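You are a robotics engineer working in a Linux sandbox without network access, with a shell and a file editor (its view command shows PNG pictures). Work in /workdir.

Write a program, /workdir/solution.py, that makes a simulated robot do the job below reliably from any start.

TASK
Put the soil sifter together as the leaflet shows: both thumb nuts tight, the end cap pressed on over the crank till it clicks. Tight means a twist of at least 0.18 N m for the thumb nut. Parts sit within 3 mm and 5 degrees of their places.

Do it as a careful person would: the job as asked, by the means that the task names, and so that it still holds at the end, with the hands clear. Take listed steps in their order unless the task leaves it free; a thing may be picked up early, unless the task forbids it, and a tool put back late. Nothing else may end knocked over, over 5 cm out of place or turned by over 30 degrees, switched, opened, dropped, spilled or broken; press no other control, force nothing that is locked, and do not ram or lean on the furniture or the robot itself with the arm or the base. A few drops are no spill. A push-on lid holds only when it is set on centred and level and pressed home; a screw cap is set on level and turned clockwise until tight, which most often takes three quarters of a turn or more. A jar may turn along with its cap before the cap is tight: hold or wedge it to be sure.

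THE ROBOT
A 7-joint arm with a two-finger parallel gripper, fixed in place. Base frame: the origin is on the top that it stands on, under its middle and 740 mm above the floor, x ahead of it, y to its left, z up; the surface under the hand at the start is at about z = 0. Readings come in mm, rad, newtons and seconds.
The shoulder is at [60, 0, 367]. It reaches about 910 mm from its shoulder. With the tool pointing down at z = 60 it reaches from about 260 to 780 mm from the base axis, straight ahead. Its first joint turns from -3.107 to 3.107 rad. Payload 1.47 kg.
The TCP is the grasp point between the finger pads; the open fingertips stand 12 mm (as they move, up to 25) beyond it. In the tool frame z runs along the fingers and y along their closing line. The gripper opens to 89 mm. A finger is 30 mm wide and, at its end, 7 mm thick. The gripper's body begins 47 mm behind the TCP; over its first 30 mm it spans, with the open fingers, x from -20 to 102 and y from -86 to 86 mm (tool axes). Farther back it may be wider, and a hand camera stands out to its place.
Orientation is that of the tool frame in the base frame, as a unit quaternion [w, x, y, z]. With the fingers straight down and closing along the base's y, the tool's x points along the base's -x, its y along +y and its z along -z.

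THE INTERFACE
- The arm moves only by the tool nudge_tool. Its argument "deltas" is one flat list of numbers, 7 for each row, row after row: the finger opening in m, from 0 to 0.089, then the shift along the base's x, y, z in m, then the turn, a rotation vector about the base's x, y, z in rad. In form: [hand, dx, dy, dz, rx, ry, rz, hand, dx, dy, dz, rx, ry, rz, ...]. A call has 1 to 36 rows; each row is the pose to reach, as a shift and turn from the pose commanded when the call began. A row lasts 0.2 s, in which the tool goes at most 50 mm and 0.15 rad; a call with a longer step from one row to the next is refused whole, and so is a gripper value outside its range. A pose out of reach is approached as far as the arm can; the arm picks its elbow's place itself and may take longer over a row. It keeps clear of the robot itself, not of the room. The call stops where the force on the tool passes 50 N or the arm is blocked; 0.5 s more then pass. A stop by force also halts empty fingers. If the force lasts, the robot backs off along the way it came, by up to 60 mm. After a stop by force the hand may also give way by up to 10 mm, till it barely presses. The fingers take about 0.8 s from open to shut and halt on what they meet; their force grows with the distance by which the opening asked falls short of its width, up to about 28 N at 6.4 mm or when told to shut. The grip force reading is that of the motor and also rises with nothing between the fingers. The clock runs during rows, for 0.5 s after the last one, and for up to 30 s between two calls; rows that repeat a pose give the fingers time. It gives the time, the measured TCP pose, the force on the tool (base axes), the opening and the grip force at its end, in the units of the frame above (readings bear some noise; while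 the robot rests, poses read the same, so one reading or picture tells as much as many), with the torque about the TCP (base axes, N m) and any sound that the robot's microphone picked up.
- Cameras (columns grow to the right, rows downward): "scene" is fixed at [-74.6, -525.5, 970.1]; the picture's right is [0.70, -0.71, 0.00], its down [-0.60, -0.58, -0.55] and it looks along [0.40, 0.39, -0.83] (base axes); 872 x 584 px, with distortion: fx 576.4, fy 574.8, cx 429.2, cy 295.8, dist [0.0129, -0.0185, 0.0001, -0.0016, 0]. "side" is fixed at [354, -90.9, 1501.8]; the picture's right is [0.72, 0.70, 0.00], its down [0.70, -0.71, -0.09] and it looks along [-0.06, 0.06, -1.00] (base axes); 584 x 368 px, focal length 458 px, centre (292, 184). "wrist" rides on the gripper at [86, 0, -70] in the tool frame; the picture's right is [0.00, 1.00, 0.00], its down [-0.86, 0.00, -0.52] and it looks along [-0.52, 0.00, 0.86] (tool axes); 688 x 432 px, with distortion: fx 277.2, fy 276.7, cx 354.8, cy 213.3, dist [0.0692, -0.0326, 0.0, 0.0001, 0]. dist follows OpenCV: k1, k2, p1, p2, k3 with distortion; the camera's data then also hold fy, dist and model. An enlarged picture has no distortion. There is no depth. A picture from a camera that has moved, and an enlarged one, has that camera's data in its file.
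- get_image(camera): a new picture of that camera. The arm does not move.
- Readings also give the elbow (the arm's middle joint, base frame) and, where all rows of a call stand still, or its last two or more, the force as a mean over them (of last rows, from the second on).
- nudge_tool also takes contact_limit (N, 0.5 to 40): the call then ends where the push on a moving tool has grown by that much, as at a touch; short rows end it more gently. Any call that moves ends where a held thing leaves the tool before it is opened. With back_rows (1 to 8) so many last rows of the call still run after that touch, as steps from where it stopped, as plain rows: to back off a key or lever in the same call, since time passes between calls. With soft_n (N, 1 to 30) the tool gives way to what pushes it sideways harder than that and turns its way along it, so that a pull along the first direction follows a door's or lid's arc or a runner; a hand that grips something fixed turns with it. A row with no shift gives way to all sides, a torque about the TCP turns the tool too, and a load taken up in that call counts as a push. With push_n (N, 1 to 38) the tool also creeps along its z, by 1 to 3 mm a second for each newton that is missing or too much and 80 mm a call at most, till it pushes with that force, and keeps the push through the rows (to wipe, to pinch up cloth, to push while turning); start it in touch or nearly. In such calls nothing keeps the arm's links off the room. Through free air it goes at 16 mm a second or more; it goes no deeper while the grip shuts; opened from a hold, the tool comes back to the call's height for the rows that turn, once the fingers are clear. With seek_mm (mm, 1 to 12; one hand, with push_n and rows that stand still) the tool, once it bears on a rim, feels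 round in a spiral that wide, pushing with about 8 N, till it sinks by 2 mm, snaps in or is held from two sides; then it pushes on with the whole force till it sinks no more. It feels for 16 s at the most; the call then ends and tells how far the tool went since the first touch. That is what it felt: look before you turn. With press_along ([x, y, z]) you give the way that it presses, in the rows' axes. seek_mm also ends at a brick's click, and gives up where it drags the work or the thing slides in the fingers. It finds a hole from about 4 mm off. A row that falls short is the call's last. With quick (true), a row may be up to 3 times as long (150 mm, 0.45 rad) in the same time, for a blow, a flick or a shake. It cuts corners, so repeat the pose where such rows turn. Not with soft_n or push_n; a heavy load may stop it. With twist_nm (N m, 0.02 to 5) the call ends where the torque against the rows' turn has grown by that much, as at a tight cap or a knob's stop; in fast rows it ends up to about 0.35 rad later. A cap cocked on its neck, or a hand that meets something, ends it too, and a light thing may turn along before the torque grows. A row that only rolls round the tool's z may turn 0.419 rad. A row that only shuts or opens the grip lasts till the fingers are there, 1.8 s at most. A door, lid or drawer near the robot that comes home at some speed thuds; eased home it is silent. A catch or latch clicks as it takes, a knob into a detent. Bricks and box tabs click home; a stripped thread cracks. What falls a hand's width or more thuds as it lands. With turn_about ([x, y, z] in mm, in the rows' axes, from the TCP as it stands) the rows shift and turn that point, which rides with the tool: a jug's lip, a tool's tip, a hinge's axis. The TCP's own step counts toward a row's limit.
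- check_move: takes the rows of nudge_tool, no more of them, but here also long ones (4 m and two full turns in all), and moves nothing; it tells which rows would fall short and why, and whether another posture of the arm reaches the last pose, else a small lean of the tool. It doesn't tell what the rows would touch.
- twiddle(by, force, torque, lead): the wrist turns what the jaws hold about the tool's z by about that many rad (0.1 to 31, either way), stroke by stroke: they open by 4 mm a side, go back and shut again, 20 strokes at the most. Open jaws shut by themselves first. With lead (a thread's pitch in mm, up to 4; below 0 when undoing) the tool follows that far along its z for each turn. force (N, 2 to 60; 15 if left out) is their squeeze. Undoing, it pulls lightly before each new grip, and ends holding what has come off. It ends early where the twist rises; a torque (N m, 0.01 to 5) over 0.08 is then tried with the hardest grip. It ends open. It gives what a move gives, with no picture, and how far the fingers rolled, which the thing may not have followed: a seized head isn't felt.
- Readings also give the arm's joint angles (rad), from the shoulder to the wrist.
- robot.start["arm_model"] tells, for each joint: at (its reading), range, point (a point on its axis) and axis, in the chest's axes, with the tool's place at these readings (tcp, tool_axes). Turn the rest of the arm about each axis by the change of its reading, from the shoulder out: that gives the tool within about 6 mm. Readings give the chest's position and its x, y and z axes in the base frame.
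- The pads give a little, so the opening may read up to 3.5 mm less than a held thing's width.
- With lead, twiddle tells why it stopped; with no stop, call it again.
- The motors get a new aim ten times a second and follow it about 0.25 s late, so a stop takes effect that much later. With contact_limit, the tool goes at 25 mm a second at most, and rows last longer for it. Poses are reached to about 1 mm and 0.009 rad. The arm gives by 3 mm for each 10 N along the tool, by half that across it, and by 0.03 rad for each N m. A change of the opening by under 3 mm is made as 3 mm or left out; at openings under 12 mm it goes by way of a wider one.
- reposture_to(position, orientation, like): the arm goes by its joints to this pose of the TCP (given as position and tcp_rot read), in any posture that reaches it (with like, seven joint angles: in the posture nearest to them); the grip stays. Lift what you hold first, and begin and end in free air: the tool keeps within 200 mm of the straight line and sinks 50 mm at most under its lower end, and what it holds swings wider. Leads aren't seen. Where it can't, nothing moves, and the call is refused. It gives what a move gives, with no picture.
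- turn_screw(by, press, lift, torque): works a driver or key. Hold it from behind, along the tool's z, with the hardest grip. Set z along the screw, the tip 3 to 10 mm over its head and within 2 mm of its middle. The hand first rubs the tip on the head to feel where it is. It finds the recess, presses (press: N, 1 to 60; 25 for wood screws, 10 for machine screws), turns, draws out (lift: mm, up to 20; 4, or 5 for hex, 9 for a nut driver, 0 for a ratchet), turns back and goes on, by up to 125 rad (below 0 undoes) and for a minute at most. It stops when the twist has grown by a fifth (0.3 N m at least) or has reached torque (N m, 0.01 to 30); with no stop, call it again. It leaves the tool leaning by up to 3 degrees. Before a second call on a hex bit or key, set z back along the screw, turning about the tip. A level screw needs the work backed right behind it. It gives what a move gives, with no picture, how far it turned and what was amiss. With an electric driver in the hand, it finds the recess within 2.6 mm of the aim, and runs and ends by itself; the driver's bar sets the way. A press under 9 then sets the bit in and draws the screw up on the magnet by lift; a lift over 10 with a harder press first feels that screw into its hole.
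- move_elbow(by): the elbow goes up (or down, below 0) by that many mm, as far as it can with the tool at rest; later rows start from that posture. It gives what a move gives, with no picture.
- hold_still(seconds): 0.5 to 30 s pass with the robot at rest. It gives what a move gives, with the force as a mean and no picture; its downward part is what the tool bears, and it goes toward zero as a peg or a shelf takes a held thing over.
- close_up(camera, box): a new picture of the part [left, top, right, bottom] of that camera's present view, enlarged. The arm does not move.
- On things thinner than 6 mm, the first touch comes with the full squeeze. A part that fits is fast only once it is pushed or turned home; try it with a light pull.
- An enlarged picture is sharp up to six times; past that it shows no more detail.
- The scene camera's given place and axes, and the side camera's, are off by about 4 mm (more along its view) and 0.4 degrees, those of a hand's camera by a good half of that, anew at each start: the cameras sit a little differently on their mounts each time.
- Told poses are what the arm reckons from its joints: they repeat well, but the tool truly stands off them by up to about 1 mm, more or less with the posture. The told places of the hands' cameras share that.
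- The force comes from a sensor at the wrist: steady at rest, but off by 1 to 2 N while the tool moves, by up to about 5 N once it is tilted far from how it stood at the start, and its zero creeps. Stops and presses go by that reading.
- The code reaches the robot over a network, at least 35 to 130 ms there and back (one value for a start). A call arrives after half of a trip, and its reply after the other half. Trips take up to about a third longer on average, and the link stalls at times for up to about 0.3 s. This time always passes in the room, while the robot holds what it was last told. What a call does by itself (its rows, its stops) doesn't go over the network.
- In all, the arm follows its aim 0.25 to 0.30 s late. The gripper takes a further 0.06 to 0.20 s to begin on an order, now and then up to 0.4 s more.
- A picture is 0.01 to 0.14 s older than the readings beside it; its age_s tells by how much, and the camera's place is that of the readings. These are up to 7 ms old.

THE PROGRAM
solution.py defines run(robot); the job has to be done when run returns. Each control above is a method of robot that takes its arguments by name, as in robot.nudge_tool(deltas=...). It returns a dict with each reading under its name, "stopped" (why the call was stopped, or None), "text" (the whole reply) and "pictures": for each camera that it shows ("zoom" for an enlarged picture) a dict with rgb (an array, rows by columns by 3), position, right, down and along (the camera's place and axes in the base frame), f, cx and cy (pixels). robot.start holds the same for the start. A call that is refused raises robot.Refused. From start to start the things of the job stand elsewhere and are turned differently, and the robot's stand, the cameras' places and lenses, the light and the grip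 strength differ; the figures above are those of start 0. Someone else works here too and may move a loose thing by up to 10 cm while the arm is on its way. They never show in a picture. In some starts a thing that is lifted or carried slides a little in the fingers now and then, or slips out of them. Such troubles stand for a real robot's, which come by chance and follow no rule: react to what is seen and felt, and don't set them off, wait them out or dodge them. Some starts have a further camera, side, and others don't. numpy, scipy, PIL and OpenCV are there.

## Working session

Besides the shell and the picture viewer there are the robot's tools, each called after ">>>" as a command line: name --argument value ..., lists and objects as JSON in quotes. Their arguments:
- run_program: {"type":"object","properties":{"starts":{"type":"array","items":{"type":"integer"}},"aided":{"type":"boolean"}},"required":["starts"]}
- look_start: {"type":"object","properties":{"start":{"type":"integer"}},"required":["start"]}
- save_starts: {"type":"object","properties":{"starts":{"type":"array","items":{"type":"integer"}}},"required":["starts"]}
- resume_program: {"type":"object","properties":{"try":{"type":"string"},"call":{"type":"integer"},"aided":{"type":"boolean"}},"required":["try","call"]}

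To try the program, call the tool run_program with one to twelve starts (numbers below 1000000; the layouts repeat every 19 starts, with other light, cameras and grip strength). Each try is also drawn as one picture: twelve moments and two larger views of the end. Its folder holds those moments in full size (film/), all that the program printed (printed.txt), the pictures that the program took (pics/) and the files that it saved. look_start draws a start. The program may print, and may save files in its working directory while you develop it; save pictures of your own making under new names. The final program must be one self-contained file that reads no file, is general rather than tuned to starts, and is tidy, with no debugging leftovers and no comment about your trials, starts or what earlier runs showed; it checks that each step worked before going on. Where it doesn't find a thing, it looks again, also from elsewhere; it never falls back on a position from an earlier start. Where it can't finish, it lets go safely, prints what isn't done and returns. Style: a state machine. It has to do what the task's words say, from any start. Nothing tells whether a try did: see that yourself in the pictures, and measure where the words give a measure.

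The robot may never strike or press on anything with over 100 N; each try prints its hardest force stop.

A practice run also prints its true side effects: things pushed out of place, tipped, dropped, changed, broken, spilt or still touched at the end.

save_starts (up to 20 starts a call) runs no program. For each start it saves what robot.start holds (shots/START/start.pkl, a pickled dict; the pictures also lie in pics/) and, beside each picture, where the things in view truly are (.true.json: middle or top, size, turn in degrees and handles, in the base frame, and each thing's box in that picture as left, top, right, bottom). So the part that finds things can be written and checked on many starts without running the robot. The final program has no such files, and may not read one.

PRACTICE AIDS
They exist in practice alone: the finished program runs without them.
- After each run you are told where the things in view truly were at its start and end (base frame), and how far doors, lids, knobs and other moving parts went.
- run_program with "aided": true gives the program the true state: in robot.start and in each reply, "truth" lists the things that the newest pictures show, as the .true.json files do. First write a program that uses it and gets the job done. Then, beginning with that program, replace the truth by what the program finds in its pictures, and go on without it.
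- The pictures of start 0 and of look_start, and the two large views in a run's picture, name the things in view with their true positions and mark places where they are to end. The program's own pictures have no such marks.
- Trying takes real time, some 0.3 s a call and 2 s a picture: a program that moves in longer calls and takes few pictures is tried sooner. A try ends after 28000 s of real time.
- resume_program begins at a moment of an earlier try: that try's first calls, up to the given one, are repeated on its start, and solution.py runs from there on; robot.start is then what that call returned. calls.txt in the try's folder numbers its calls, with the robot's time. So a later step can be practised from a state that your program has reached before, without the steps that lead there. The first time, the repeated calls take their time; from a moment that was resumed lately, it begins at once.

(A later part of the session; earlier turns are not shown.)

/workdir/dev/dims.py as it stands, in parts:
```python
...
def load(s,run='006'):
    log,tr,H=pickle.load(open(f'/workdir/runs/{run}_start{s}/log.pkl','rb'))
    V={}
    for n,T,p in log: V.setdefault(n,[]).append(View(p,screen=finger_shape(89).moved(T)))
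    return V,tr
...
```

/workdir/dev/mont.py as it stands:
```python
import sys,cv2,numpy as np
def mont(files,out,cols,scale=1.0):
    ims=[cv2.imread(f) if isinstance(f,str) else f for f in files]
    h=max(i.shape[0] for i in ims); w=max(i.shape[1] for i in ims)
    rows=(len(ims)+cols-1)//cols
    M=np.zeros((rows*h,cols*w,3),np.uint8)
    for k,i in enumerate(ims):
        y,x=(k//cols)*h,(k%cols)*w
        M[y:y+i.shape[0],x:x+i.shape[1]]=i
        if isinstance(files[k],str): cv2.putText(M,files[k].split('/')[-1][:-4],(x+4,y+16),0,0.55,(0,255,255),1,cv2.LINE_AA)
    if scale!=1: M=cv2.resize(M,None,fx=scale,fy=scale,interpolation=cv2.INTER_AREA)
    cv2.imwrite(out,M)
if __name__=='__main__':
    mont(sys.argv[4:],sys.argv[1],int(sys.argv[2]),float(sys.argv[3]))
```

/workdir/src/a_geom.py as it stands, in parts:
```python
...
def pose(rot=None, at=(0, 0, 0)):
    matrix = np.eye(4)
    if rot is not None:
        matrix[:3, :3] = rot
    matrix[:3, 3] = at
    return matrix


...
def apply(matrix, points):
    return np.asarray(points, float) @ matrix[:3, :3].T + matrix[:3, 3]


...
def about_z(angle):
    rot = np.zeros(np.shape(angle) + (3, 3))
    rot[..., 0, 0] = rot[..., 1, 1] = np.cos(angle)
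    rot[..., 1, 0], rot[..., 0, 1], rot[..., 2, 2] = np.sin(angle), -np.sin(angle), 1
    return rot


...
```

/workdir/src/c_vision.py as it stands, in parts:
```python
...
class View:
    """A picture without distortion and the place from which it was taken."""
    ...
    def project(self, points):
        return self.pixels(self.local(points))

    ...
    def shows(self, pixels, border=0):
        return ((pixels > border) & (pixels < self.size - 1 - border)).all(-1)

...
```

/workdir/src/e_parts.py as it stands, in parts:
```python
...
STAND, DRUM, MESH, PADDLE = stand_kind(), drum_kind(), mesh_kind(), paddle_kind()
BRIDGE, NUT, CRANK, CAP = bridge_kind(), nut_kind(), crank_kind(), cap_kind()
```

```bash
cd /workdir && cat src/d_arm.py; cat dev/col1.py dev/lib.py
```

```text
# ---------------------------------------------------------------- the robot's own shape

SHOULDER = np.array([60.0, 0.0, 367.0])
UPPER_ARM = np.array([52.5, 0.0, 293.0])
FOREARM = np.array([-77.5, 0.0, 342.5])
WRIST_TO_TCP = np.array([-76.0, 0.0, 246.8])
FLANGE = np.diag([-1.0, -1.0, 1.0])
JOINT_LOW = np.array([-3.054, -2.024, -3.054, -0.052, -3.054, -1.658, -3.054])
JOINT_HIGH = np.array([3.054, 2.059, 3.054, 3.159, 3.054, 3.106, 3.054])
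PEDESTAL = [box((-142, 142), (-134, 218), (62, 100)), tube(0, 110, (0, 62)), tube(0, 36, (100, 1300), -106, 171)]
COLUMN = [tube(0, 64, (100, 300), 60), tube(0, 92, (270, 430), 60)]
TABLE = box((-3000, 3000), (-3000, 3000), (-500, 0))
FULL_OPENING = 89.0
PAD_HALF = 15.5


def fingertip(opening):
    """How far the fingertips stand beyond the TCP."""
    return math.sqrt(55 ** 2 - ((opening - 18) / 2) ** 2) - 30.6


def lattice(xs, ys, zs, radius=0.0):
    return [(x, y, z, radius) for x in xs for y in ys for z in zs]


def finger_balls(opening):
    tip, balls = fingertip(opening), []
    for side in (-1, 1):
        inner = side * opening / 2
        balls += lattice(np.linspace(-PAD_HALF, PAD_HALF, 8), (inner, inner + 7.5 * side), tip - np.linspace(0, 41, 10))
        balls += lattice((-5, 0, 5), (inner + 10 * side,), tip - np.arange(13, 42, 5), 4.5)
        balls += lattice((-7, 7), (inner + 7 * side,), (tip - 50,), 11)
    return np.array(balls)


def palm_balls(opening):
    tip, balls = fingertip(opening), []
    knuckle = np.array([66 + 0.36 * (opening - 30), tip - 71 - 0.17 * (opening - 30)])
    for side in (-1, 1):
        for far in (np.array([opening / 2 + 12, tip - 46]), np.array([45, -88])):
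            balls += [(0, side * y, z, 10) for y, z in np.linspace(knuckle - (7, 0), far, 4)]
    balls += lattice((-3, 16), np.linspace(-36, 36, 5), (-64,), 17)
    balls += lattice((3,), (-22, 0, 22), (-88, -112, -136), 38) + lattice((0,), (-10, 0), (-168,), 46)
    balls += lattice((-45,), (-8, 8), (-93, -111), 17)
    balls += [(93, 0, -84, 22), (72, 0, -102, 9), (60, 0, -111, 9), (48, 0, -120, 9)]
    return np.array(balls)


def hand_balls(opening):
    return np.vstack([finger_balls(opening), palm_balls(opening)])


def link_frames(q):
    upper = about_z(q[..., 0]) @ about_y(q[..., 1]) @ about_z(q[..., 2])
    fore = upper @ about_y(q[..., 3])
    wrist = fore @ about_z(q[..., 4]) @ about_y(q[..., 5])
    elbow_at = SHOULDER + upper @ UPPER_ARM
    return upper, fore, wrist, elbow_at, elbow_at + fore @ FOREARM


def tool_pose(q):
    _, _, wrist, _, wrist_at = link_frames(q)
    return pose(wrist @ about_z(q[6]) @ FLANGE, wrist_at + wrist @ WRIST_TO_TCP)


def link_balls(q):
    """Balls round the elbow, the forearm and the wrist, for one posture or many."""
    upper, fore, wrist, elbow_at, wrist_at = link_frames(q)
    spots = [(elbow_at - 110 * upper[..., 2], 75), (elbow_at, 85), (elbow_at + fore @ (-77.5, 0, 90), 60),
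             (elbow_at + fore @ (-77.5, 0, 170), 58), (elbow_at + fore @ (-77.5, 0, 255), 62), (wrist_at, 66),
             (wrist_at + wrist @ (-76, 0, 0), 56), (wrist_at + wrist @ (-76, 0, 50), 44)]
    return np.stack([np.concatenate([at, np.full(at.shape[:-1] + (1,), size)], -1) for at, size in spots], -2)


def postures(tool, margin=0.08):
    """All postures that reach a tool pose, sampled over the last joint."""
    q7 = np.linspace(JOINT_LOW[6], JOINT_HIGH[6], 120)
    wrist = tool[:3, :3] @ FLANGE @ about_z(-q7)
    span = tool[:3, 3] - wrist @ WRIST_TO_TCP - SHOULDER
    bend = ((span ** 2).sum(1) - UPPER_ARM @ UPPER_ARM - FOREARM @ FOREARM) / (2 * norm(UPPER_ARM) * norm(FOREARM))
    q4 = np.arccos(np.clip(bend, -1, 1)) + angle_between(UPPER_ARM, FOREARM)
    in_fore = about_y(-q4) @ UPPER_ARM + FOREARM
    in_wrist = np.einsum("nji,nj->ni", wrist, span)
    sine = -in_wrist[:, 1] / in_fore[:, 0]
    real = (np.abs(bend) < 0.985) & (np.abs(sine) < 1)
    q7, q4, wrist, in_fore, in_wrist, sine = (a[real] for a in (q7, q4, wrist, in_fore, in_wrist, sine))
    found = []
    for q5 in (np.arcsin(sine), wrap(PI - np.arcsin(sine))):
        q6 = wrap(np.arctan2(in_fore[:, 0] * np.cos(q5), in_fore[:, 2]) - np.arctan2(in_wrist[:, 0], in_wrist[:, 2]))
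        upper = wrist @ about_y(-q6) @ about_z(-q5) @ about_y(-q4)
        for sign in (1, -1):
            q1 = np.arctan2(sign * upper[:, 1, 2], sign * upper[:, 0, 2])
            q3 = np.arctan2(sign * upper[:, 2, 1], -sign * upper[:, 2, 0])
            found.append(np.stack([q1, sign * np.arccos(np.clip(upper[:, 2, 2], -1, 1)), q3, q4, q5, q6, q7], 1))
    found = np.concatenate(found)
    return found[joint_room(found) > margin]


def joint_room(q):
    return np.minimum(q - JOINT_LOW, JOINT_HIGH - q).min(-1)


def awkwardness(q):
    """Low for an elbow that stands high, with untwisted links and joints far from their ends."""
    room = np.minimum(q - JOINT_LOW, JOINT_HIGH - q)
    ends = (np.maximum(0, np.array([0.5, 0.5, 0.5, 0.25, 0.5, 0.4, 0.8]) - room) ** 2).sum(-1)
    twist = q[..., 2] ** 2 + q[..., 4] ** 2 + 16 * np.minimum(0, q[..., 1] + 0.6) ** 2
    return (660 - link_frames(q)[3][..., 2]) / 120 + 0.25 * twist + 10 * ends


def follow(q, goal):
    """The postures along a straight tool path from q, or None where a joint would meet its end."""
    begin, q, trail = tool_pose(q), np.array(q, float), []
    distance, angle = gap(begin, goal)
    for share in np.linspace(0, 1, 2 + int(max(distance / 30, angle / 0.2)))[1:]:
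        aim = blend(begin, goal, share)
        for _ in range(10):
            upper, fore, wrist, elbow_at, wrist_at = link_frames(q)
            tcp = wrist_at + wrist @ WRIST_TO_TCP
            error = np.r_[(aim[:3, 3] - tcp) / 300, turn_vector(aim[:3, :3] @ (wrist @ about_z(q[6]) @ FLANGE).T)]
            if norm(error) < 2e-3:
                break
            axes = np.array([Z, about_z(q[0])[:, 1], upper[:, 2], upper[:, 1], fore[:, 2], wrist[:, 1], wrist[:, 2]])
            levers = tcp - np.array([SHOULDER, SHOULDER, SHOULDER, elbow_at, wrist_at, wrist_at, tcp])
            jacobian = np.vstack([np.cross(axes, levers).T / 300, axes.T])
            step = jacobian.T @ np.linalg.solve(jacobian @ jacobian.T + 1e-4 * np.eye(6), error)
            q = q + step * min(1.0, 0.3 / np.abs(step).max())
        if norm(error) > 1e-2 or joint_room(q) < 0.03:
            return None
        trail.append(q)
    return np.array(trail)


def course(begin, goal, rise, bulge, laps):
    """Tool poses that lead up from begin, round the robot's column and down to goal."""
    def polar(tool):
        outward = tool[:3, 3] - SHOULDER
        return heading(outward), norm(outward[:2]), pose(about_z(-heading(outward)) @ tool[:3, :3])

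    (from_angle, from_radius, from_rot), (to_angle, to_radius, to_rot) = polar(begin), polar(goal)
    heights = [begin[2, 3], goal[2, 3]] if rise is None else [max(begin[2, 3], goal[2, 3]) + rise] * 2
    swell = bulge * (330 - (from_radius + to_radius) / 2)
    twist = norm(turn_vector(to_rot[:3, :3] @ from_rot[:3, :3].T) + 2 * PI * laps * Z)
    length = abs(to_angle - from_angle) * 400 + abs(to_radius - from_radius) + 2 * abs(swell) + np.ptp(heights)
    over = []
    for share in np.linspace(0, 1, 5 + int(max(length / 45, twist / 0.25))):
        angle = from_angle + share * (to_angle - from_angle)
        radius = from_radius + share * (to_radius - from_radius) + swell * math.sin(PI * share)
        at = SHOULDER * (1, 1, 0) + radius * direction(angle) + np.interp(share, (0, 1), heights) * Z
        over.append(pose(about_z(angle + 2 * PI * laps * share) @ blend(from_rot, to_rot, share)[:3, :3], at))

    def straight(a, b):
        return [blend(a, b, share) for share in np.linspace(0, 1, 2 + int(gap(a, b)[0] / 35))[1:]]

    return straight(begin, over[0]) + over[1:] + straight(over[-1], goal)


class Planner:
    """Finds postures and joint paths that keep the arm, the hand and its load off given solids."""

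    def __init__(self, solids, opening=FULL_OPENING, load=None):
        self.solids, self.loaded = solids + PEDESTAL + COLUMN, load is not None
        self.balls = np.vstack([hand_balls(opening), load]) if self.loaded else hand_balls(opening)

    def hand_gap(self, tool):
        return float(clearance(carry(tool, self.balls), self.solids))

    def link_gap(self, q):
        return clearance(link_balls(q), self.solids)

    def choices(self, tool):
        """The clear postures at a tool pose, and what each costs."""
        found = postures(tool)
        if not len(found):
            return found, np.zeros(0)
        room = self.link_gap(found)
        cost = awkwardness(found) + np.maximum(0, 40 - room) / 25
        good = (room > 6) & (cost < 12)
        return found[good], cost[good]

    def best(self, found, cost, visits):
        """The cheapest of some postures from which straight moves lead through the poses in visits."""
        tried = []
        for index in np.argsort(cost):
            if len(tried) > 5 or not np.isfinite(cost[index]):
                break
            if all(np.abs(found[index] - other).max() > 0.3 for other in tried):
                if self.reaches(found[index], visits):
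                    return index
                tried.append(found[index])
        return None

    def reaches(self, q, visits):
        for tool in visits:
            trail = follow(q, tool)
            if trail is None or self.link_gap(trail).min() < 2:
                return False
            q = trail[-1]
        return True

    def effort(self, tool, visits=()):
        """How awkward the best posture at a tool pose is; infinite where there is none."""
        found, cost = self.choices(tool)
        index = self.best(found, cost, visits)
        return math.inf if index is None else float(cost[index])

    def clear(self, tools, ends):
        """Whether the hand keeps its distance; near a tight end of the way it may be as tight."""
        for tool in sorted(tools, key=lambda tool: tool[2, 3]):
            need = min([20.0] + [room - 1.5 + 0.1 * gap(tool, end)[0] for end, room in ends])
            if self.hand_gap(tool) < need:
                return False
        return True

    def thread(self, q, tools, visits, ends):
        """The cheapest chain of postures through tool poses, and its cost; the wrist may flip over on the way."""
        layers, links, total = [q[None]], [], np.zeros(1)
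        for tool in tools:
            found, cost = self.choices(tool)
            steps = np.abs(found[:, None] - layers[-1])
            flip = (found[:, 5, None] * layers[-1][:, 5] < 0) & (steps[..., :4].max(-1) < 0.9) & (self.hand_gap(tool) > 45)
            toll = np.where(steps.max(-1) < 0.7, 0, np.where(flip, 1 + 2 * steps[..., 5], np.inf))
            ahead = total + toll + np.sqrt((steps ** 2).sum(-1))
            live = np.isfinite(ahead).any(1)
            if not live.any():
                return None, math.inf
            links.append(ahead[live].argmin(1))
            layers.append(found[live])
            total = ahead[live].min(1) + 0.04 * cost[live]
        weight = 1.5 if self.loaded else 5.0
        total = total + weight * (cost[live] - cost.min())
        index = self.best(layers[-1], total, visits)
        if index is None:
            return None, math.inf
        chain, price = [layers[-1][index]], total[index]
        for layer, link in zip(layers[-2::-1], links[::-1]):
            index = link[index]
            pieces = np.linspace(chain[-1], layer[index], 2 + int(np.abs(layer[index] - chain[-1]).max() / 0.7))
            if len(pieces) > 2 and not all(self.direct(a, b, ends) for a, b in zip(pieces, pieces[1:])):
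                return None, math.inf
            chain += list(pieces[1:])
        return chain[::-1], price

    def direct(self, a, b, ends):
        """Whether one move of the joints from a to b is clear and keeps near the straight line."""
        line = np.linspace(a, b, 3 + int(np.abs(b - a).max() / 0.07))
        tools = [tool_pose(q) for q in line]
        at = np.array([tool[:3, 3] for tool in tools])
        lean = np.array([math.acos(np.clip(-tool[2, 2], -1, 1)) for tool in tools])
        if (np.linalg.norm(at - np.linspace(at[0], at[-1], len(at)), axis=1).max() > 130
                or at[:, 2].min() < at[[0, -1], 2].min() - 30
                or lean.max() > lean[[0, -1]].max() + (0.2 if self.loaded else 0.6)):
            return False
        room = self.link_gap(line)
        return room.min() >= min(10.0, room[[0, -1]].min() - 2) and self.clear(tools[1:-1], ends)

    def shortened(self, chain, ends):
        way, index = [], 0
        while index < len(chain) - 1:
            ahead = len(chain) - 1
            while ahead > index + 1 and not self.direct(chain[index], chain[ahead], ends):
                ahead -= 1 + (ahead - index) // 6
            way.append(chain[ahead])
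            index = ahead
        return way

    def ways(self, q, goal, visits):
        """Yields clear ways to a tool pose, as lists of postures, the easiest first."""
        begin = tool_pose(q)
        ends = [(tool, self.hand_gap(tool)) for tool in (begin, goal)]
        found = []
        for toll, (rise, bulge) in enumerate(itertools.product((None, 0, 40, 90, 160, 250), (0, 1, 1.6))):
            for laps in (0, -1, 1):
                tools = course(begin, goal, rise, bulge, laps)
                if all(price > 0.25 * (len(tools) + toll) + 2 for price, _ in found) and self.clear(tools[:-1], ends):
                    chain, price = self.thread(q, tools, visits, ends)
                    if chain is not None:
                        found.append((price + 0.25 * toll, chain))
            found.sort(key=lambda way: way[0])
            while found and (found[0][0] < 7 + toll or toll == 17):
                yield self.shortened(found.pop(0)[1], ends)


class Arm:
    """The robot's controls, in poses rather than rows."""

    def __init__(self, robot):
        self.robot = robot
        self.grip = min(FULL_OPENING, robot.start["opening"])
        self.note(robot.start)

    def note(self, reading):
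        self.tool, self.q = reading_pose(reading), np.array(reading["joint angles"])
        self.opening, self.torque = reading["opening"], np.array(reading["wrist_torque"])
        self.force = np.array(reading.get("mean force", reading["ft_force"]))
        self.stopped, self.heard = reading["stopped"] or "", str(reading.get("heard", ""))
        self.fell_short = "out of reach" in reading["text"]

    def rows(self, steps, **options):
        """Runs rows given as (shift, turn) from the commanded pose."""
        deltas = [float(v) for move, roll in steps for v in (self.grip / 1000, *np.asarray(move) / 1000, *roll)]
        self.note(self.robot.nudge_tool(deltas=deltas, **options))

    def nudge(self, move=(0, 0, 0), roll=(0, 0, 0), pace=20.0, rest=0, **options):
        """Shifts and turns the tool from its commanded pose, by pace mm a row at the most."""
        move, roll = np.asarray(move, float), np.asarray(roll, float)
        count = max(1, math.ceil(norm(move) / pace), math.ceil(norm(roll) / 0.12))
        while True:
            now = min(count, 36 - rest)
            shares = [min(i, now) / count for i in range(1, now + rest + 1)]
            self.rows([(move * s, roll * s) for s in shares], **options)
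            if now == count or self.stopped or self.fell_short:
                return
            move, roll, count = move * (1 - now / count), roll * (1 - now / count), count - now

    def go(self, goal, **options):
        """A straight move to a pose."""
        self.nudge(goal[:3, 3] - self.tool[:3, 3], turn_vector(goal[:3, :3] @ self.tool[:3, :3].T), **options)

    def set_grip(self, opening):
        self.grip = float(np.clip(opening, 0, FULL_OPENING))
        self.nudge()

    def reposture(self, q):
        tool = tool_pose(q)
        x, y, z, w = Rotation.from_matrix(tool[:3, :3]).as_quat().tolist()
        self.note(self.robot.reposture_to(position=tool[:3, 3].tolist(), orientation=[w, x, y, z], like=q.tolist()))

    def travel(self, planner, goal, visits=()):
        """Goes through free air to a tool pose from which those in visits are in reach; false if there is no way."""
        for attempt in range(4):
            way = next(itertools.islice(planner.ways(self.q, goal, visits), attempt, None), None)
            if way is None:
                break
            try:
                for q in way:
                    self.reposture(q)
                    if self.stopped:
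                        raise Setback("the arm was stopped on its way: " + self.stopped)
                return True
            except self.robot.Refused:
                continue
        return False

NAMES={'sifter stand':STAND,'sifter drum':DRUM,'blue mesh':MESH,'red paddle':PADDLE,'green bridge':BRIDGE,'crank':CRANK,'thumb nut':NUT,'yellow end cap':CAP}
def room_solids(L):
    front=L@pose(about_y(0.52),(-96,0,0))
    return [TABLE,box((0,120),(-212,212),(-20,308)).moved(front),box((110,400),(-3000,3000),(0,2000)).moved(L),box((-2000,400),(-900,-630),(0,2000)).moved(L),tube(0,130,(0,600),12,555).moved(L)]
class Spy:
    def __init__(self,robot):
        self.r=robot; self.start=robot.start; self.Refused=robot.Refused; self.truth={}; self.last=None; self.upd(robot.start)
    def upd(self,r):
        for t in r.get('truth',[]): self.truth[(t['name'],tuple(t['centre']))]=t
    def __getattr__(self,k):
        def f(**a):
            try: r=getattr(self.r,k)(**a)
            except self.Refused as e: print('REFUSED',k,e,a if k!='nudge_tool' else ''); raise
            self.upd(r); self.last=r
            if k=='reposture_to' and np.abs(np.array(r['joint angles'])-a['like']).max()>0.35: print('OTHER POSTURE',r['joint angles'],np.round(a['like'],2))
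            return r
        return f
def run(robot):
    import pickle
    robot=Spy(robot); arm=Arm(robot); eye=Eye(robot,arm); log=[]
    pl=Planner([box((-2000,2000),(-2000,2000),(-10,300))])
    sg=1 if arm.q[6]>0 else -1
    for az in (-1.5,-0.9,-0.3,0.3,0.9,1.5):
        T=eye.station(SHOULDER*(1,1,0)+360*direction(az),510,az-sg*PI/2,0,0.35)
        ok=arm.travel(pl,T); print(ok,arm.q.round(1)) if az==-1.5 or not ok else 0; eye.shoot(); log.append(('survey',None,arm.tool.copy(),robot.last['pictures']['zoom'],robot.last['truth']))
    tr=list(robot.truth.values()); b=[t for t in tr if 'board' in t['name']][0]
    R=about_z(PI/4*round((b['yaw']+90)/45)); y0=(R.T@b['centre'])[1]+(305 if 'right' in b['name'] else -310)
    L=pose(R,R@(590,y0,0))
    parts=[t for t in tr if t['name'] in NAMES]
    sol=[tube(0,NAMES[t['name']].radius*0.9,(0,t['centre'][2]*2),*t['centre'][:2]) for t in parts]
    pl=Planner(room_solids(L)+sol+[box((-2000,2000),(-2000,2000),(-10,40))])
    order=sorted(range(len(parts)),key=lambda i:(parts[i]['name']!='sifter stand',-heading(np.array(parts[i]['centre'])-SHOULDER)))
    for i in order:
        t=parts[i]; k=NAMES[t['name']]; views=[]
        for n in range(3 if k is STAND else 2):
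            try: v=eye.visit(pl,np.array(t['centre'])+(5,-5,0),k.radius+(20 if k is not CRANK else 35),views,room_solids(L)[1:]+sol[:i]+sol[i+1:])
            except Setback as e: print(t['name'],e); break
            views.append(v); log.append((t['name'],t,arm.tool.copy(),robot.last['pictures']['zoom'],robot.last['truth']))
    pickle.dump((log,tr),open('log.pkl','wb'))
import glob,pickle,sys,os,json,time
sys.path.insert(0,'/workdir/dev')
from mont import mont
for _f in sorted(glob.glob('/workdir/src/*.py')): exec(compile(open(_f).read(),_f,'exec'))
np.set_printoptions(precision=2,suppress=True,linewidth=200)
def overlay(view,shapes,label='',others=None,k=1):
    im=cv2.resize(view.rgb[:,:,::-1],None,fx=k,fy=k,interpolation=cv2.INTER_CUBIC)
    for sh in shapes:
        pts=view.outline(sh,others or Shape(),900)[0]
        for u,v in (view.project(pts)+0.5)*k-0.5: cv2.circle(im,(int(u*16),int(v*16)),10,(255,0,255),-1,cv2.LINE_AA,4)
    cv2.putText(im,label,(4,16),0,0.55,(0,255,255),1,cv2.LINE_AA)
    return im
```

```bash
cd /workdir && ls runs runs/014_start29 runs/014_start29/pics shots/0 shots/0/pics; cat dev/tr.py dev/showlog.py; python3 - <<'E'
import pickle
log,tr=pickle.load(open('runs/014_start29/log.pkl','rb'))
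for t in tr: print(t)
print(len(log)); print({k:(v.shape if hasattr(v,'shape') else v) for k,v in log[0][3].items()})
E
```

```text
runs:
002_start0
003_start0
004_start7
005_start7
006_start1
006_start12
006_start5
007_start17
008_start17
008_start9
009_start9
010_start9
011_start9
012_start19
012_start22
013_start20
013_start21
013_start22
013_start23
013_start24
013_start25
013_start26
013_start27
013_start28
014_start29
014_start30
014_start31
014_start32
014_start33
014_start34
014_start35
014_start36
014_start37
014_start38
014_start41
014_start46

runs/014_start29:
calls.txt
film
film.png
log.pkl
pics
printed.txt
solution.py

runs/014_start29/pics:
000_scene.json
000_scene.png
000_side.json
000_side.png
000_wrist.json
000_wrist.png
002_zoom.json
002_zoom.png
004_zoom.json
004_zoom.png
007_zoom.json
007_zoom.png
009_zoom.json
009_zoom.png
011_zoom.json
011_zoom.png
014_zoom.json
014_zoom.png
018_zoom.json
018_zoom.png
020_zoom.json
020_zoom.png
023_zoom.json
023_zoom.png
025_zoom.json
025_zoom.png
029_zoom.json
029_zoom.png
031_zoom.json
031_zoom.png
034_zoom.json
034_zoom.png
041_zoom.json
041_zoom.png
044_zoom.json
044_zoom.png
050_zoom.json
050_zoom.png
057_zoom.json
057_zoom.png
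059_zoom.json
059_zoom.png
062_zoom.json
062_zoom.png
068_zoom.json
068_zoom.png
071_zoom.json
071_zoom.png
080_zoom.json
080_zoom.png
083_zoom.json
083_zoom.png
089_zoom.json
089_zoom.png
091_zoom.json
091_zoom.png

shots/0:
pics
start.pkl

shots/0/pics:
000_scene.json
000_scene.png
000_scene.true.json
000_side.json
000_side.png
000_side.true.json
000_wrist.json
000_wrist.png
000_wrist.true.json
import json,glob,sys
def truth(s):
    out={}
    for f in glob.glob(f'/workdir/shots/{s}/pics/*.true.json'):
        for t in json.load(open(f))['things']: out[(t['name'],tuple(t['centre']))]=t
    return list(out.values())
if __name__=='__main__':
    for s in sys.argv[1:]:
        print('start',s)
        for t in sorted(truth(s),key=lambda t:t['name']): print('  ',t['name'],t['centre'],t['yaw'],t['tilt'])
import pickle,sys,cv2
sys.path.insert(0,'/workdir/dev')
from mont import mont
log=pickle.load(open(sys.argv[1]+'/log.pkl','rb'))
ims=[]
for i,(tag,T,o,p,tr) in enumerate(log):
    im=p['rgb'][:,:,::-1].copy(); cv2.putText(im,f'{i} {tag}',(5,25),0,0.9,(0,255,255),2); ims.append(im)
print([(i,l[0]) for i,l in enumerate(log)])
ims=[ims[i] for i in eval(sys.argv[2])]
mont(ims,'/tmp/a.png',int(sys.argv[3]),float(sys.argv[4]))
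{'name': 'sifter stand', 'centre': [307.0, -213.0, 68.0], 'size': [220.0, 160.0, 136.0], 'yaw': -89.0, 'tilt': 0, 'foot_top_z': [0.0, 136.0]}
{'name': 'sifter drum', 'centre': [230.0, 48.0, 35.0], 'size': [158.0, 158.0, 52.0], 'yaw': -90.0, 'tilt': 0, 'foot_top_z': [9.0, 61.0], 'handles': [[230.0, 48.0, 43.0]]}
{'name': 'blue mesh', 'centre': [411.0, 125.0, 19.0], 'size': [142.0, 142.0, 20.0], 'yaw': -87.0, 'tilt': 0, 'foot_top_z': [9.0, 29.0], 'handles': [[411.0, 125.0, 22.0]]}
{'name': 'red paddle', 'centre': [404.0, -493.0, 53.0], 'size': [124.0, 56.0, 86.0], 'yaw': -91.0, 'tilt': 0, 'foot_top_z': [10.0, 96.0]}
{'name': 'green bridge', 'centre': [198.0, -555.0, 26.0], 'size': [220.0, 28.0, 10.0], 'yaw': -91.0, 'tilt': 0, 'foot_top_z': [21.0, 31.0]}
{'name': 'crank', 'centre': [291.0, -587.0, 30.0], 'size': [78.0, 22.0, 48.0], 'yaw': 52.0, 'tilt': 8, 'foot_top_z': [1.0, 60.0]}
{'name': 'thumb nut', 'centre': [276.0, -479.0, 17.0], 'size': [29.0, 29.0, 16.0], 'yaw': 85.0, 'tilt': 0, 'foot_top_z': [9.0, 25.0]}
{'name': 'thumb nut', 'centre': [488.0, -497.0, 12.0], 'size': [29.0, 29.0, 16.0], 'yaw': -20.0, 'tilt': 38, 'foot_top_z': [-5.0, 29.0]}
{'name': 'yellow end cap', 'centre': [440.0, -680.0, 17.0], 'size': [20.0, 20.0, 16.0], 'yaw': 31.0, 'tilt': 0, 'foot_top_z': [9.0, 25.0]}
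{'name': 'right sifter parts board', 'centre': [318.0, -556.0, 19.0], 'size': [300.0, 320.0, 38.0], 'yaw': -91.0, 'tilt': 0, 'foot_top_z': [0.0, 38.0]}
{'name': 'sifter leaflet', 'centre': [590.0, -220.0, 133.0], 'size': [420.0, 193.0, 265.0], 'yaw': -90.0, 'tilt': 0, 'foot_top_z': [0.0, 265.0]}
{'name': 'potted snake plant', 'centre': [602.0, 335.0, 289.0], 'size': [156.0, 171.0, 578.0], 'yaw': 90.0, 'tilt': 0, 'foot_top_z': [0.0, 578.0]}
{'name': 'left sifter parts board', 'centre': [302.0, 110.0, 5.0], 'size': [300.0, 320.0, 9.0], 'yaw': -90.0, 'tilt': 0, 'foot_top_z': [0.0, 9.0]}
{'name': 'green tape gun', 'centre': [96.0, 448.0, 29.0], 'size': [307.0, 125.0, 58.0], 'yaw': 4.0, 'tilt': 0, 'foot_top_z': [0.0, 58.0], 'handles': [[4.0, 424.0, 29.0]]}
{'name': 'yellow cloth', 'centre': [398.0, 398.0, 25.0], 'corners': [[284.0, 432.0, 9.0], [316.0, 266.0, 1.0], [472.0, 369.0, 1.0], [456.0, 477.0, 16.0]], 'top_z': 77.0, 'own_corners': [[465.0, 463.0, 1.0], [411.0, 378.0, 1.0], [316.0, 266.0, 1.0], [359.0, 491.0, 4.0]], 'lies_open': 0.25}
25
{'position': (3,), 'right': (3,), 'down': (3,), 'along': (3,), 'f': 273.3, 'cx': 358.5, 'cy': 213.3, 'age_s': 0.019, 'rgb': (433, 688, 3)}
```

View /workdir/start0/pics/000_scene.png

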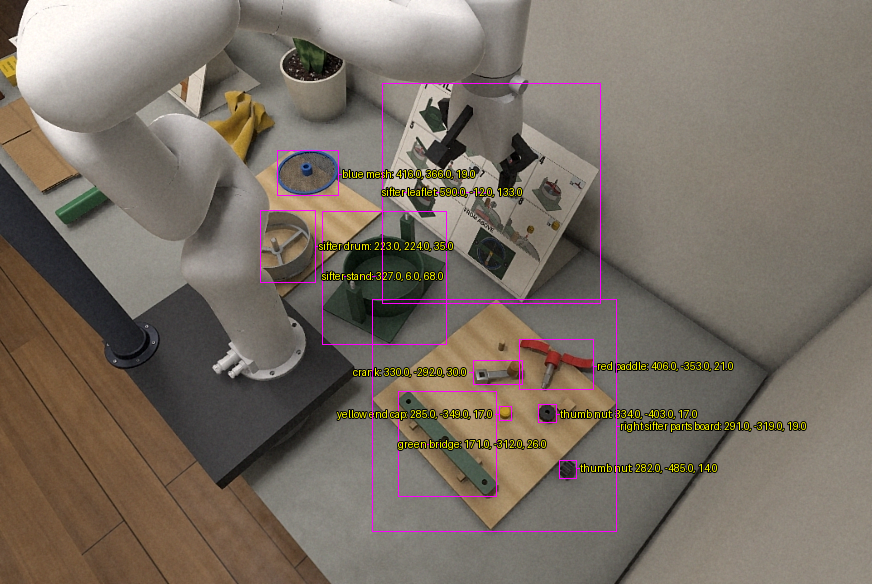

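```bash
cd /workdir && cat > dev/data.py <<'E'
from lib import *
NAMES={'sifter stand':STAND,'sifter drum':DRUM,'blue mesh':MESH,'red paddle':PADDLE,'green bridge':BRIDGE,'crank':CRANK,'thumb nut':NUT,'yellow end cap':CAP}
RUNS={int(d.split('start')[1]):d for d in sorted(glob.glob('/workdir/runs/01[2-4]_start*')) if os.path.exists(d+'/log.pkl')}
def load(s): return pickle.load(open(RUNS[s]+'/log.pkl','rb'))
E
cd dev && python3 - <<'E'
from data import *
print(RUNS.keys())
ims=[]
for s in (29,41):
    log,tr=load(s)
    ims+=[l[3]['rgb'][:,:,::-1] for l in log if l[0]=='survey']
mont(ims,'/tmp/a.png',3,0.8)
E
```

```text
dict_keys([19, 20, 21, 22, 23, 24, 25, 26, 27, 28, 29, 30, 31, 32, 33, 34, 35, 36, 37, 38, 41, 46])
```

View /tmp/a.png

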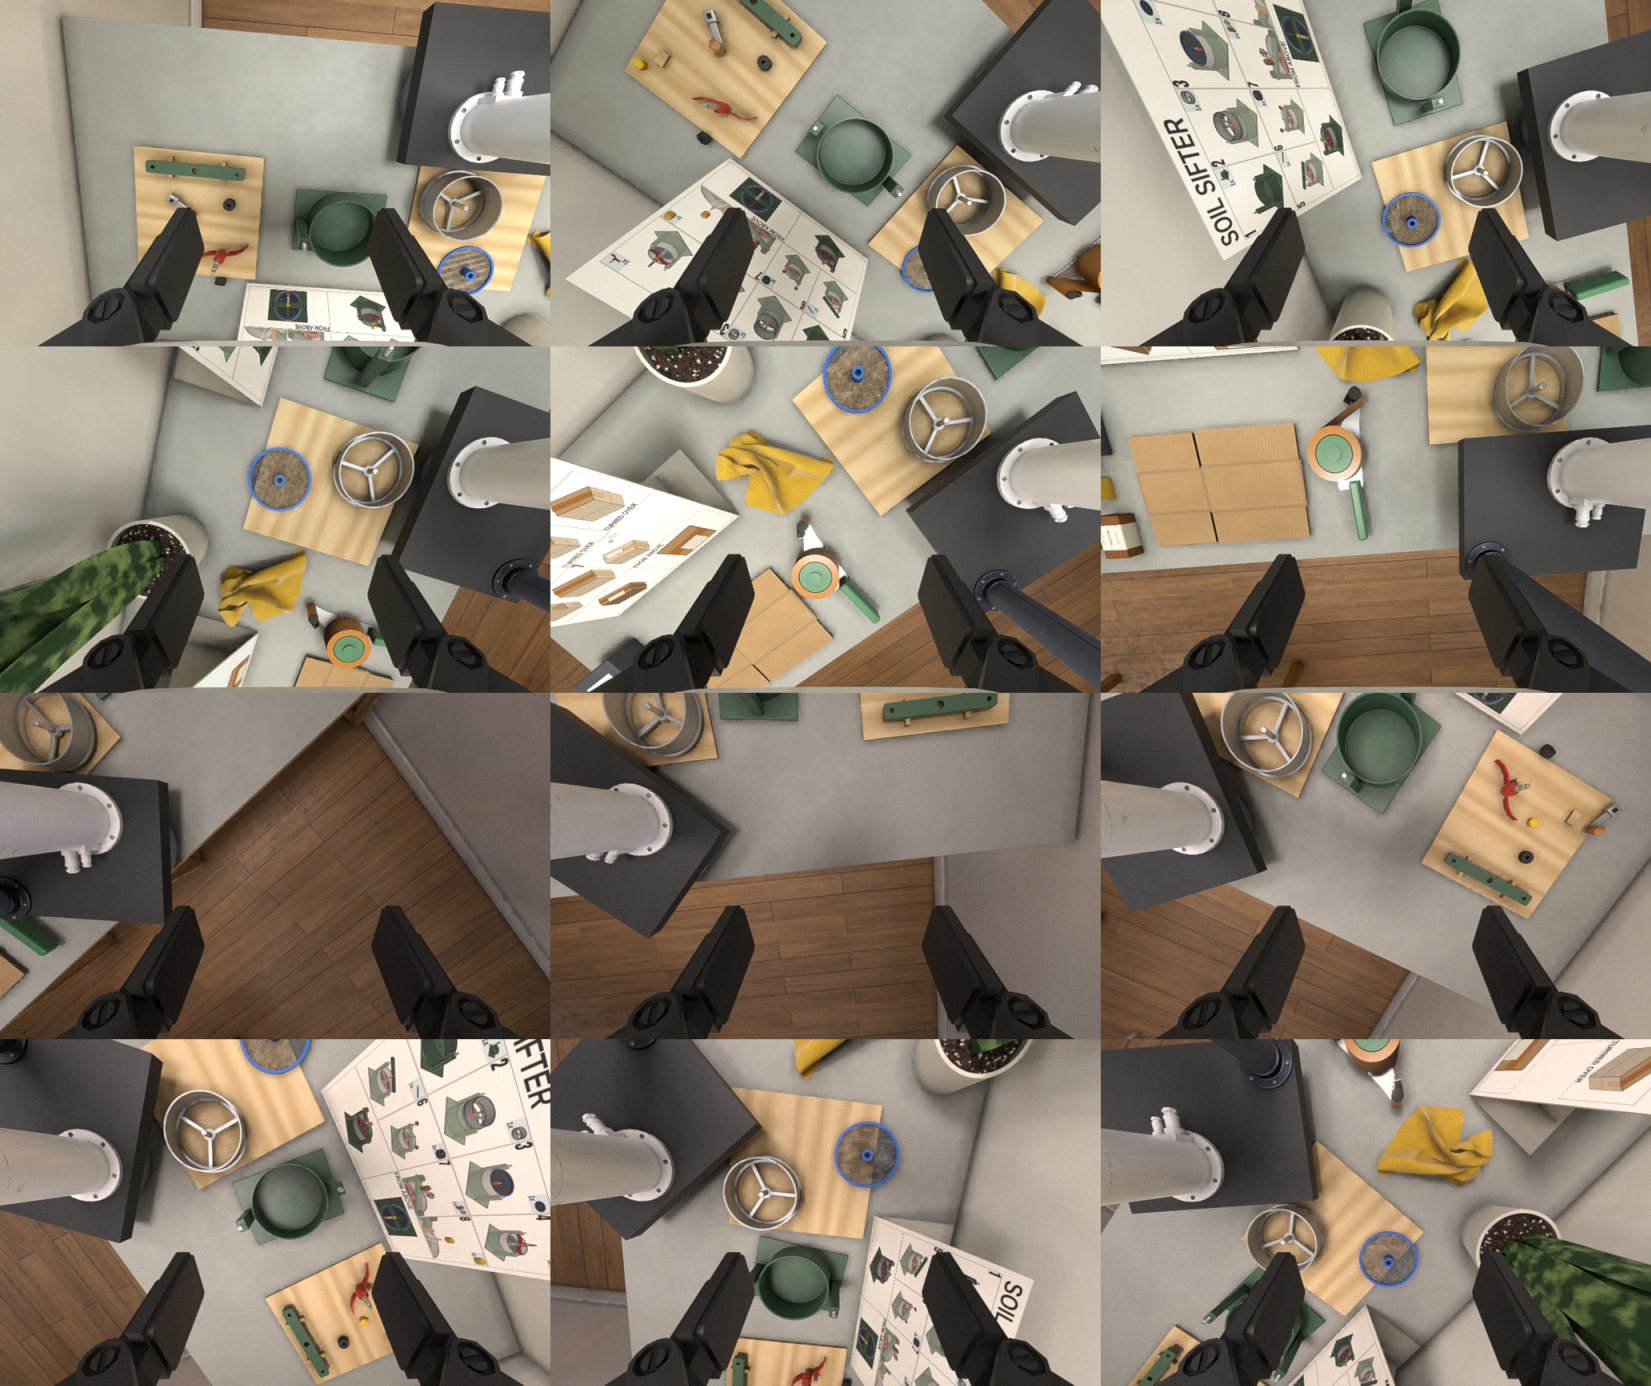

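```bash
cd /workdir/dev && cat > t6.py <<'E'
from data import *
ims=[]
for s in range(19,38):
    log,tr=load(s)
    b=[t for t in tr if t['name'].startswith('right')][0]
    B=pose(about_z(math.radians(b['yaw']+90)),(*b['centre'][:2],9))
    g=np.arange(-230,230,1.0); P=apply(B,np.stack([*np.meshgrid(-g,-g)[::-1],np.zeros((len(g),len(g)))],-1))
    best=None
    for l in log:
        if l[0]!='survey': continue
        v=View(l[3]); px=v.project(P); ok=v.shows(px)&(px[...,1]<255)
        if best is None or ok.mean()>best[0]: best=(ok.mean(),v,px)
    im=cv2.remap(best[1].rgb[:,:,::-1],best[2].astype(np.float32),None,cv2.INTER_CUBIC)
    cv2.putText(im,str(s%19),(5,25),0,0.9,(0,0,255),2); ims.append(im)
mont(ims,'/tmp/a.png',5,0.8)
E
python3 t6.py
```

```text
Traceback (most recent call last):
  File "/workdir/dev/t6.py", line 5, in <module>
    b=[t for t in tr if t['name'].startswith('right')][0]
      ~~~~~~~~~~~~~~~~~~~~~~~~~~~~~~~~~~~~~~~~~~~~~~~~^^^
IndexError: list index out of range
```

View /tmp/a.png

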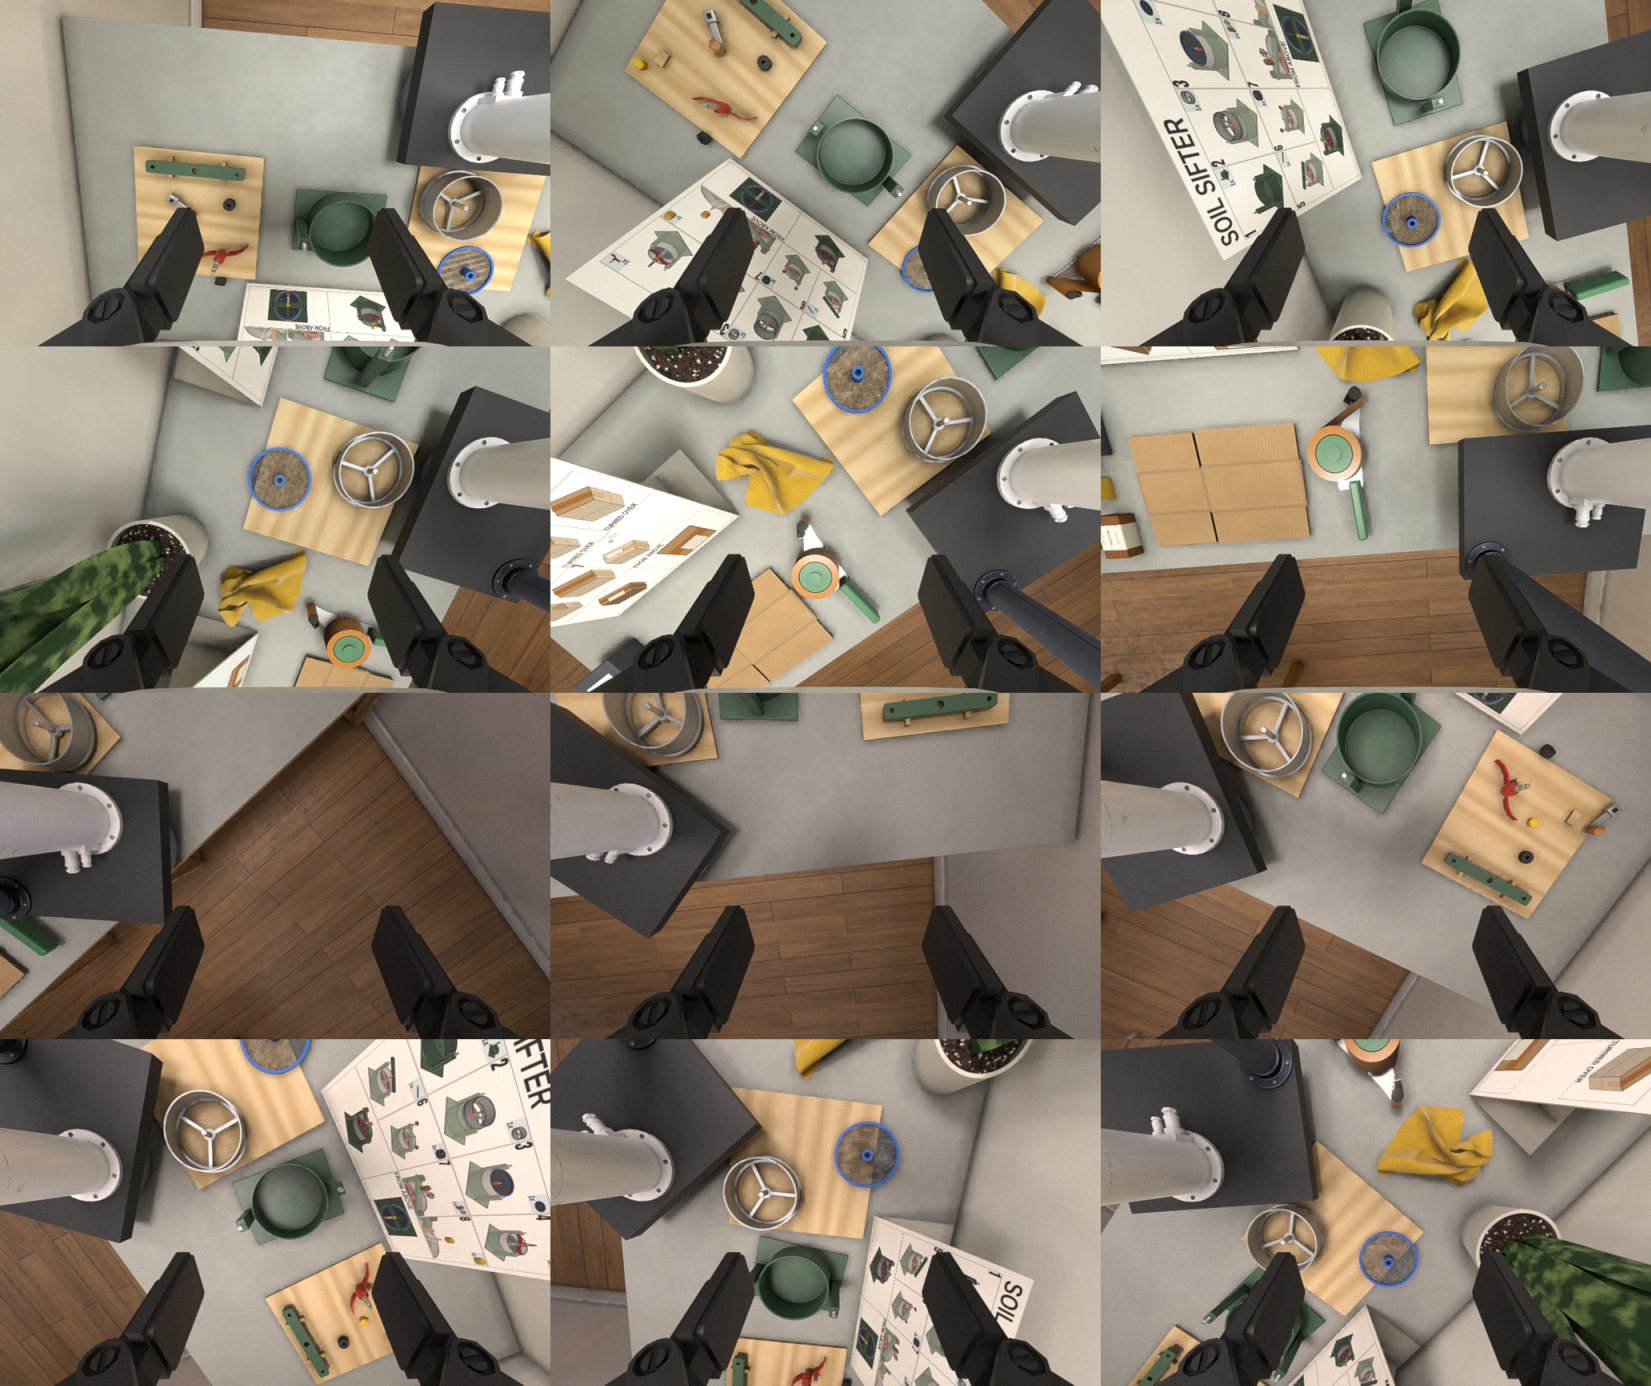

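```bash
cd /workdir/dev && cat >> data.py <<'E'
from tr import truth as shot_truth
def truths(s):
    log,tr=load(s); names={t['name'] for t in tr}
    return tr+[t for t in shot_truth(s%19) if t['name'] not in names]
E
python3 - <<'E'
from data import *
for s in RUNS:
    tr=truths(s)
    g=lambda n:[(t['centre'][:2],t['yaw']) for t in tr if n in t['name']]
    print(s,s%19,'R',g('right'),'L',g('left'),'leaf',g('sifter leaflet'),'stand',g('stand'),'plant',g('plant'))
E
```

```text
19 0 R [([291.0, -319.0], -93.0)] L [([290.0, 292.0], -85.0)] leaf [([590.0, -12.0], -91.0)] stand [([327.0, 6.0], 15.0)] plant []
20 1 R [([320.0, -425.0], -90.0)] L [([302.0, 185.0], -84.0)] leaf [([594.0, -117.0], -90.0)] stand [([326.0, -118.0], -24.0)] plant []
21 2 R [([309.0, -242.0], -92.0)] L [([291.0, 401.0], -91.0)] leaf [([590.0, 80.0], -90.0)] stand [([289.0, 89.0], 81.0)] plant []
22 3 R [([668.0, -216.0], -45.0)] L [([237.0, 216.0], -45.0)] leaf [([643.0, 196.0], -45.0)] stand [([432.0, 39.0], -142.0)] plant []
23 4 R [([320.0, -425.0], -90.0)] L [([320.0, 185.0], -90.0)] leaf [([590.0, -120.0], -90.0)] stand [([325.0, -119.0], 74.0)] plant []
24 5 R [([313.0, -376.0], -88.0)] L [([301.0, 204.0], -87.0)] leaf [([593.0, -60.0], -90.0)] stand [([276.0, -92.0], 89.0)] plant []
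25 6 R [([320.0, -475.0], -90.0)] L [([304.0, 138.0], -86.0)] leaf [([590.0, -170.0], -90.0)] stand [([266.0, -171.0], 69.0)] plant []
26 7 R [([299.0, -412.0], -92.0)] L [([293.0, 173.0], -89.0)] leaf [([593.0, -139.0], -91.0)] stand [([335.0, -116.0], 83.0)] plant []
27 8 R [] L [([307.0, -5.0], -90.0)] leaf [([590.0, -320.0], -90.0)] stand [([318.0, -304.0], -80.0)] plant []
28 9 R [([296.0, -207.0], -89.0)] L [] leaf [([590.0, 80.0], -90.0)] stand [([341.0, 81.0], 158.0)] plant []
29 10 R [([318.0, -556.0], -91.0)] L [([302.0, 110.0], -90.0)] leaf [([590.0, -220.0], -90.0)] stand [([307.0, -213.0], -89.0)] plant [([602.0, 335.0], 90.0)]
30 11 R [([296.0, -516.0], -87.0)] L [([302.0, 91.0], -92.0)] leaf [([595.0, -243.0], -89.0)] stand [([361.0, -212.0], -96.0)] plant [([603.0, 335.0], 90.0)]
31 12 R [([305.0, -379.0], -93.0)] L [([312.0, 238.0], -91.0)] leaf [([590.0, -70.0], -90.0)] stand [([332.0, -76.0], 150.0)] plant []
32 13 R [([281.0, -465.0], -82.0)] L [([320.0, 135.0], -90.0)] leaf [([595.0, -193.0], -90.0)] stand [([314.0, -164.0], 89.0)] plant [([602.0, 385.0], 90.0)]
33 14 R [([320.0, -225.0], -90.0)] L [([283.0, 396.0], -89.0)] leaf [([590.0, 80.0], -90.0)] stand [([325.0, 78.0], 75.0)] plant [([602.0, 635.0], 90.0)]
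34 15 R [([287.0, -492.0], -94.0)] L [([305.0, 107.0], -94.0)] leaf [([596.0, -173.0], -89.0)] stand [([326.0, -184.0], -93.0)] plant [([602.0, 385.0], 90.0)]Traceback (most recent call last):
  File "<stdin>", line 5, in <module>
  File "<stdin>", line 4, in <lambda>
KeyError: 'yaw'
```

```bash
cd /workdir/dev && sed -i "s/    b=\[t for t in tr if t\['name'\].startswith('right')\]\[0\]/    b=([t for t in truths(s) if t['name'].startswith('right')]+[{'yaw':-90,'centre':[320,-625]}])[0]/; s/for s in range(19,38)/for s in [19,20,21,41,23,24,25,26,46]+list(range(28,38))/" t6.py && python3 t6.py
```

```text
(no output)
```

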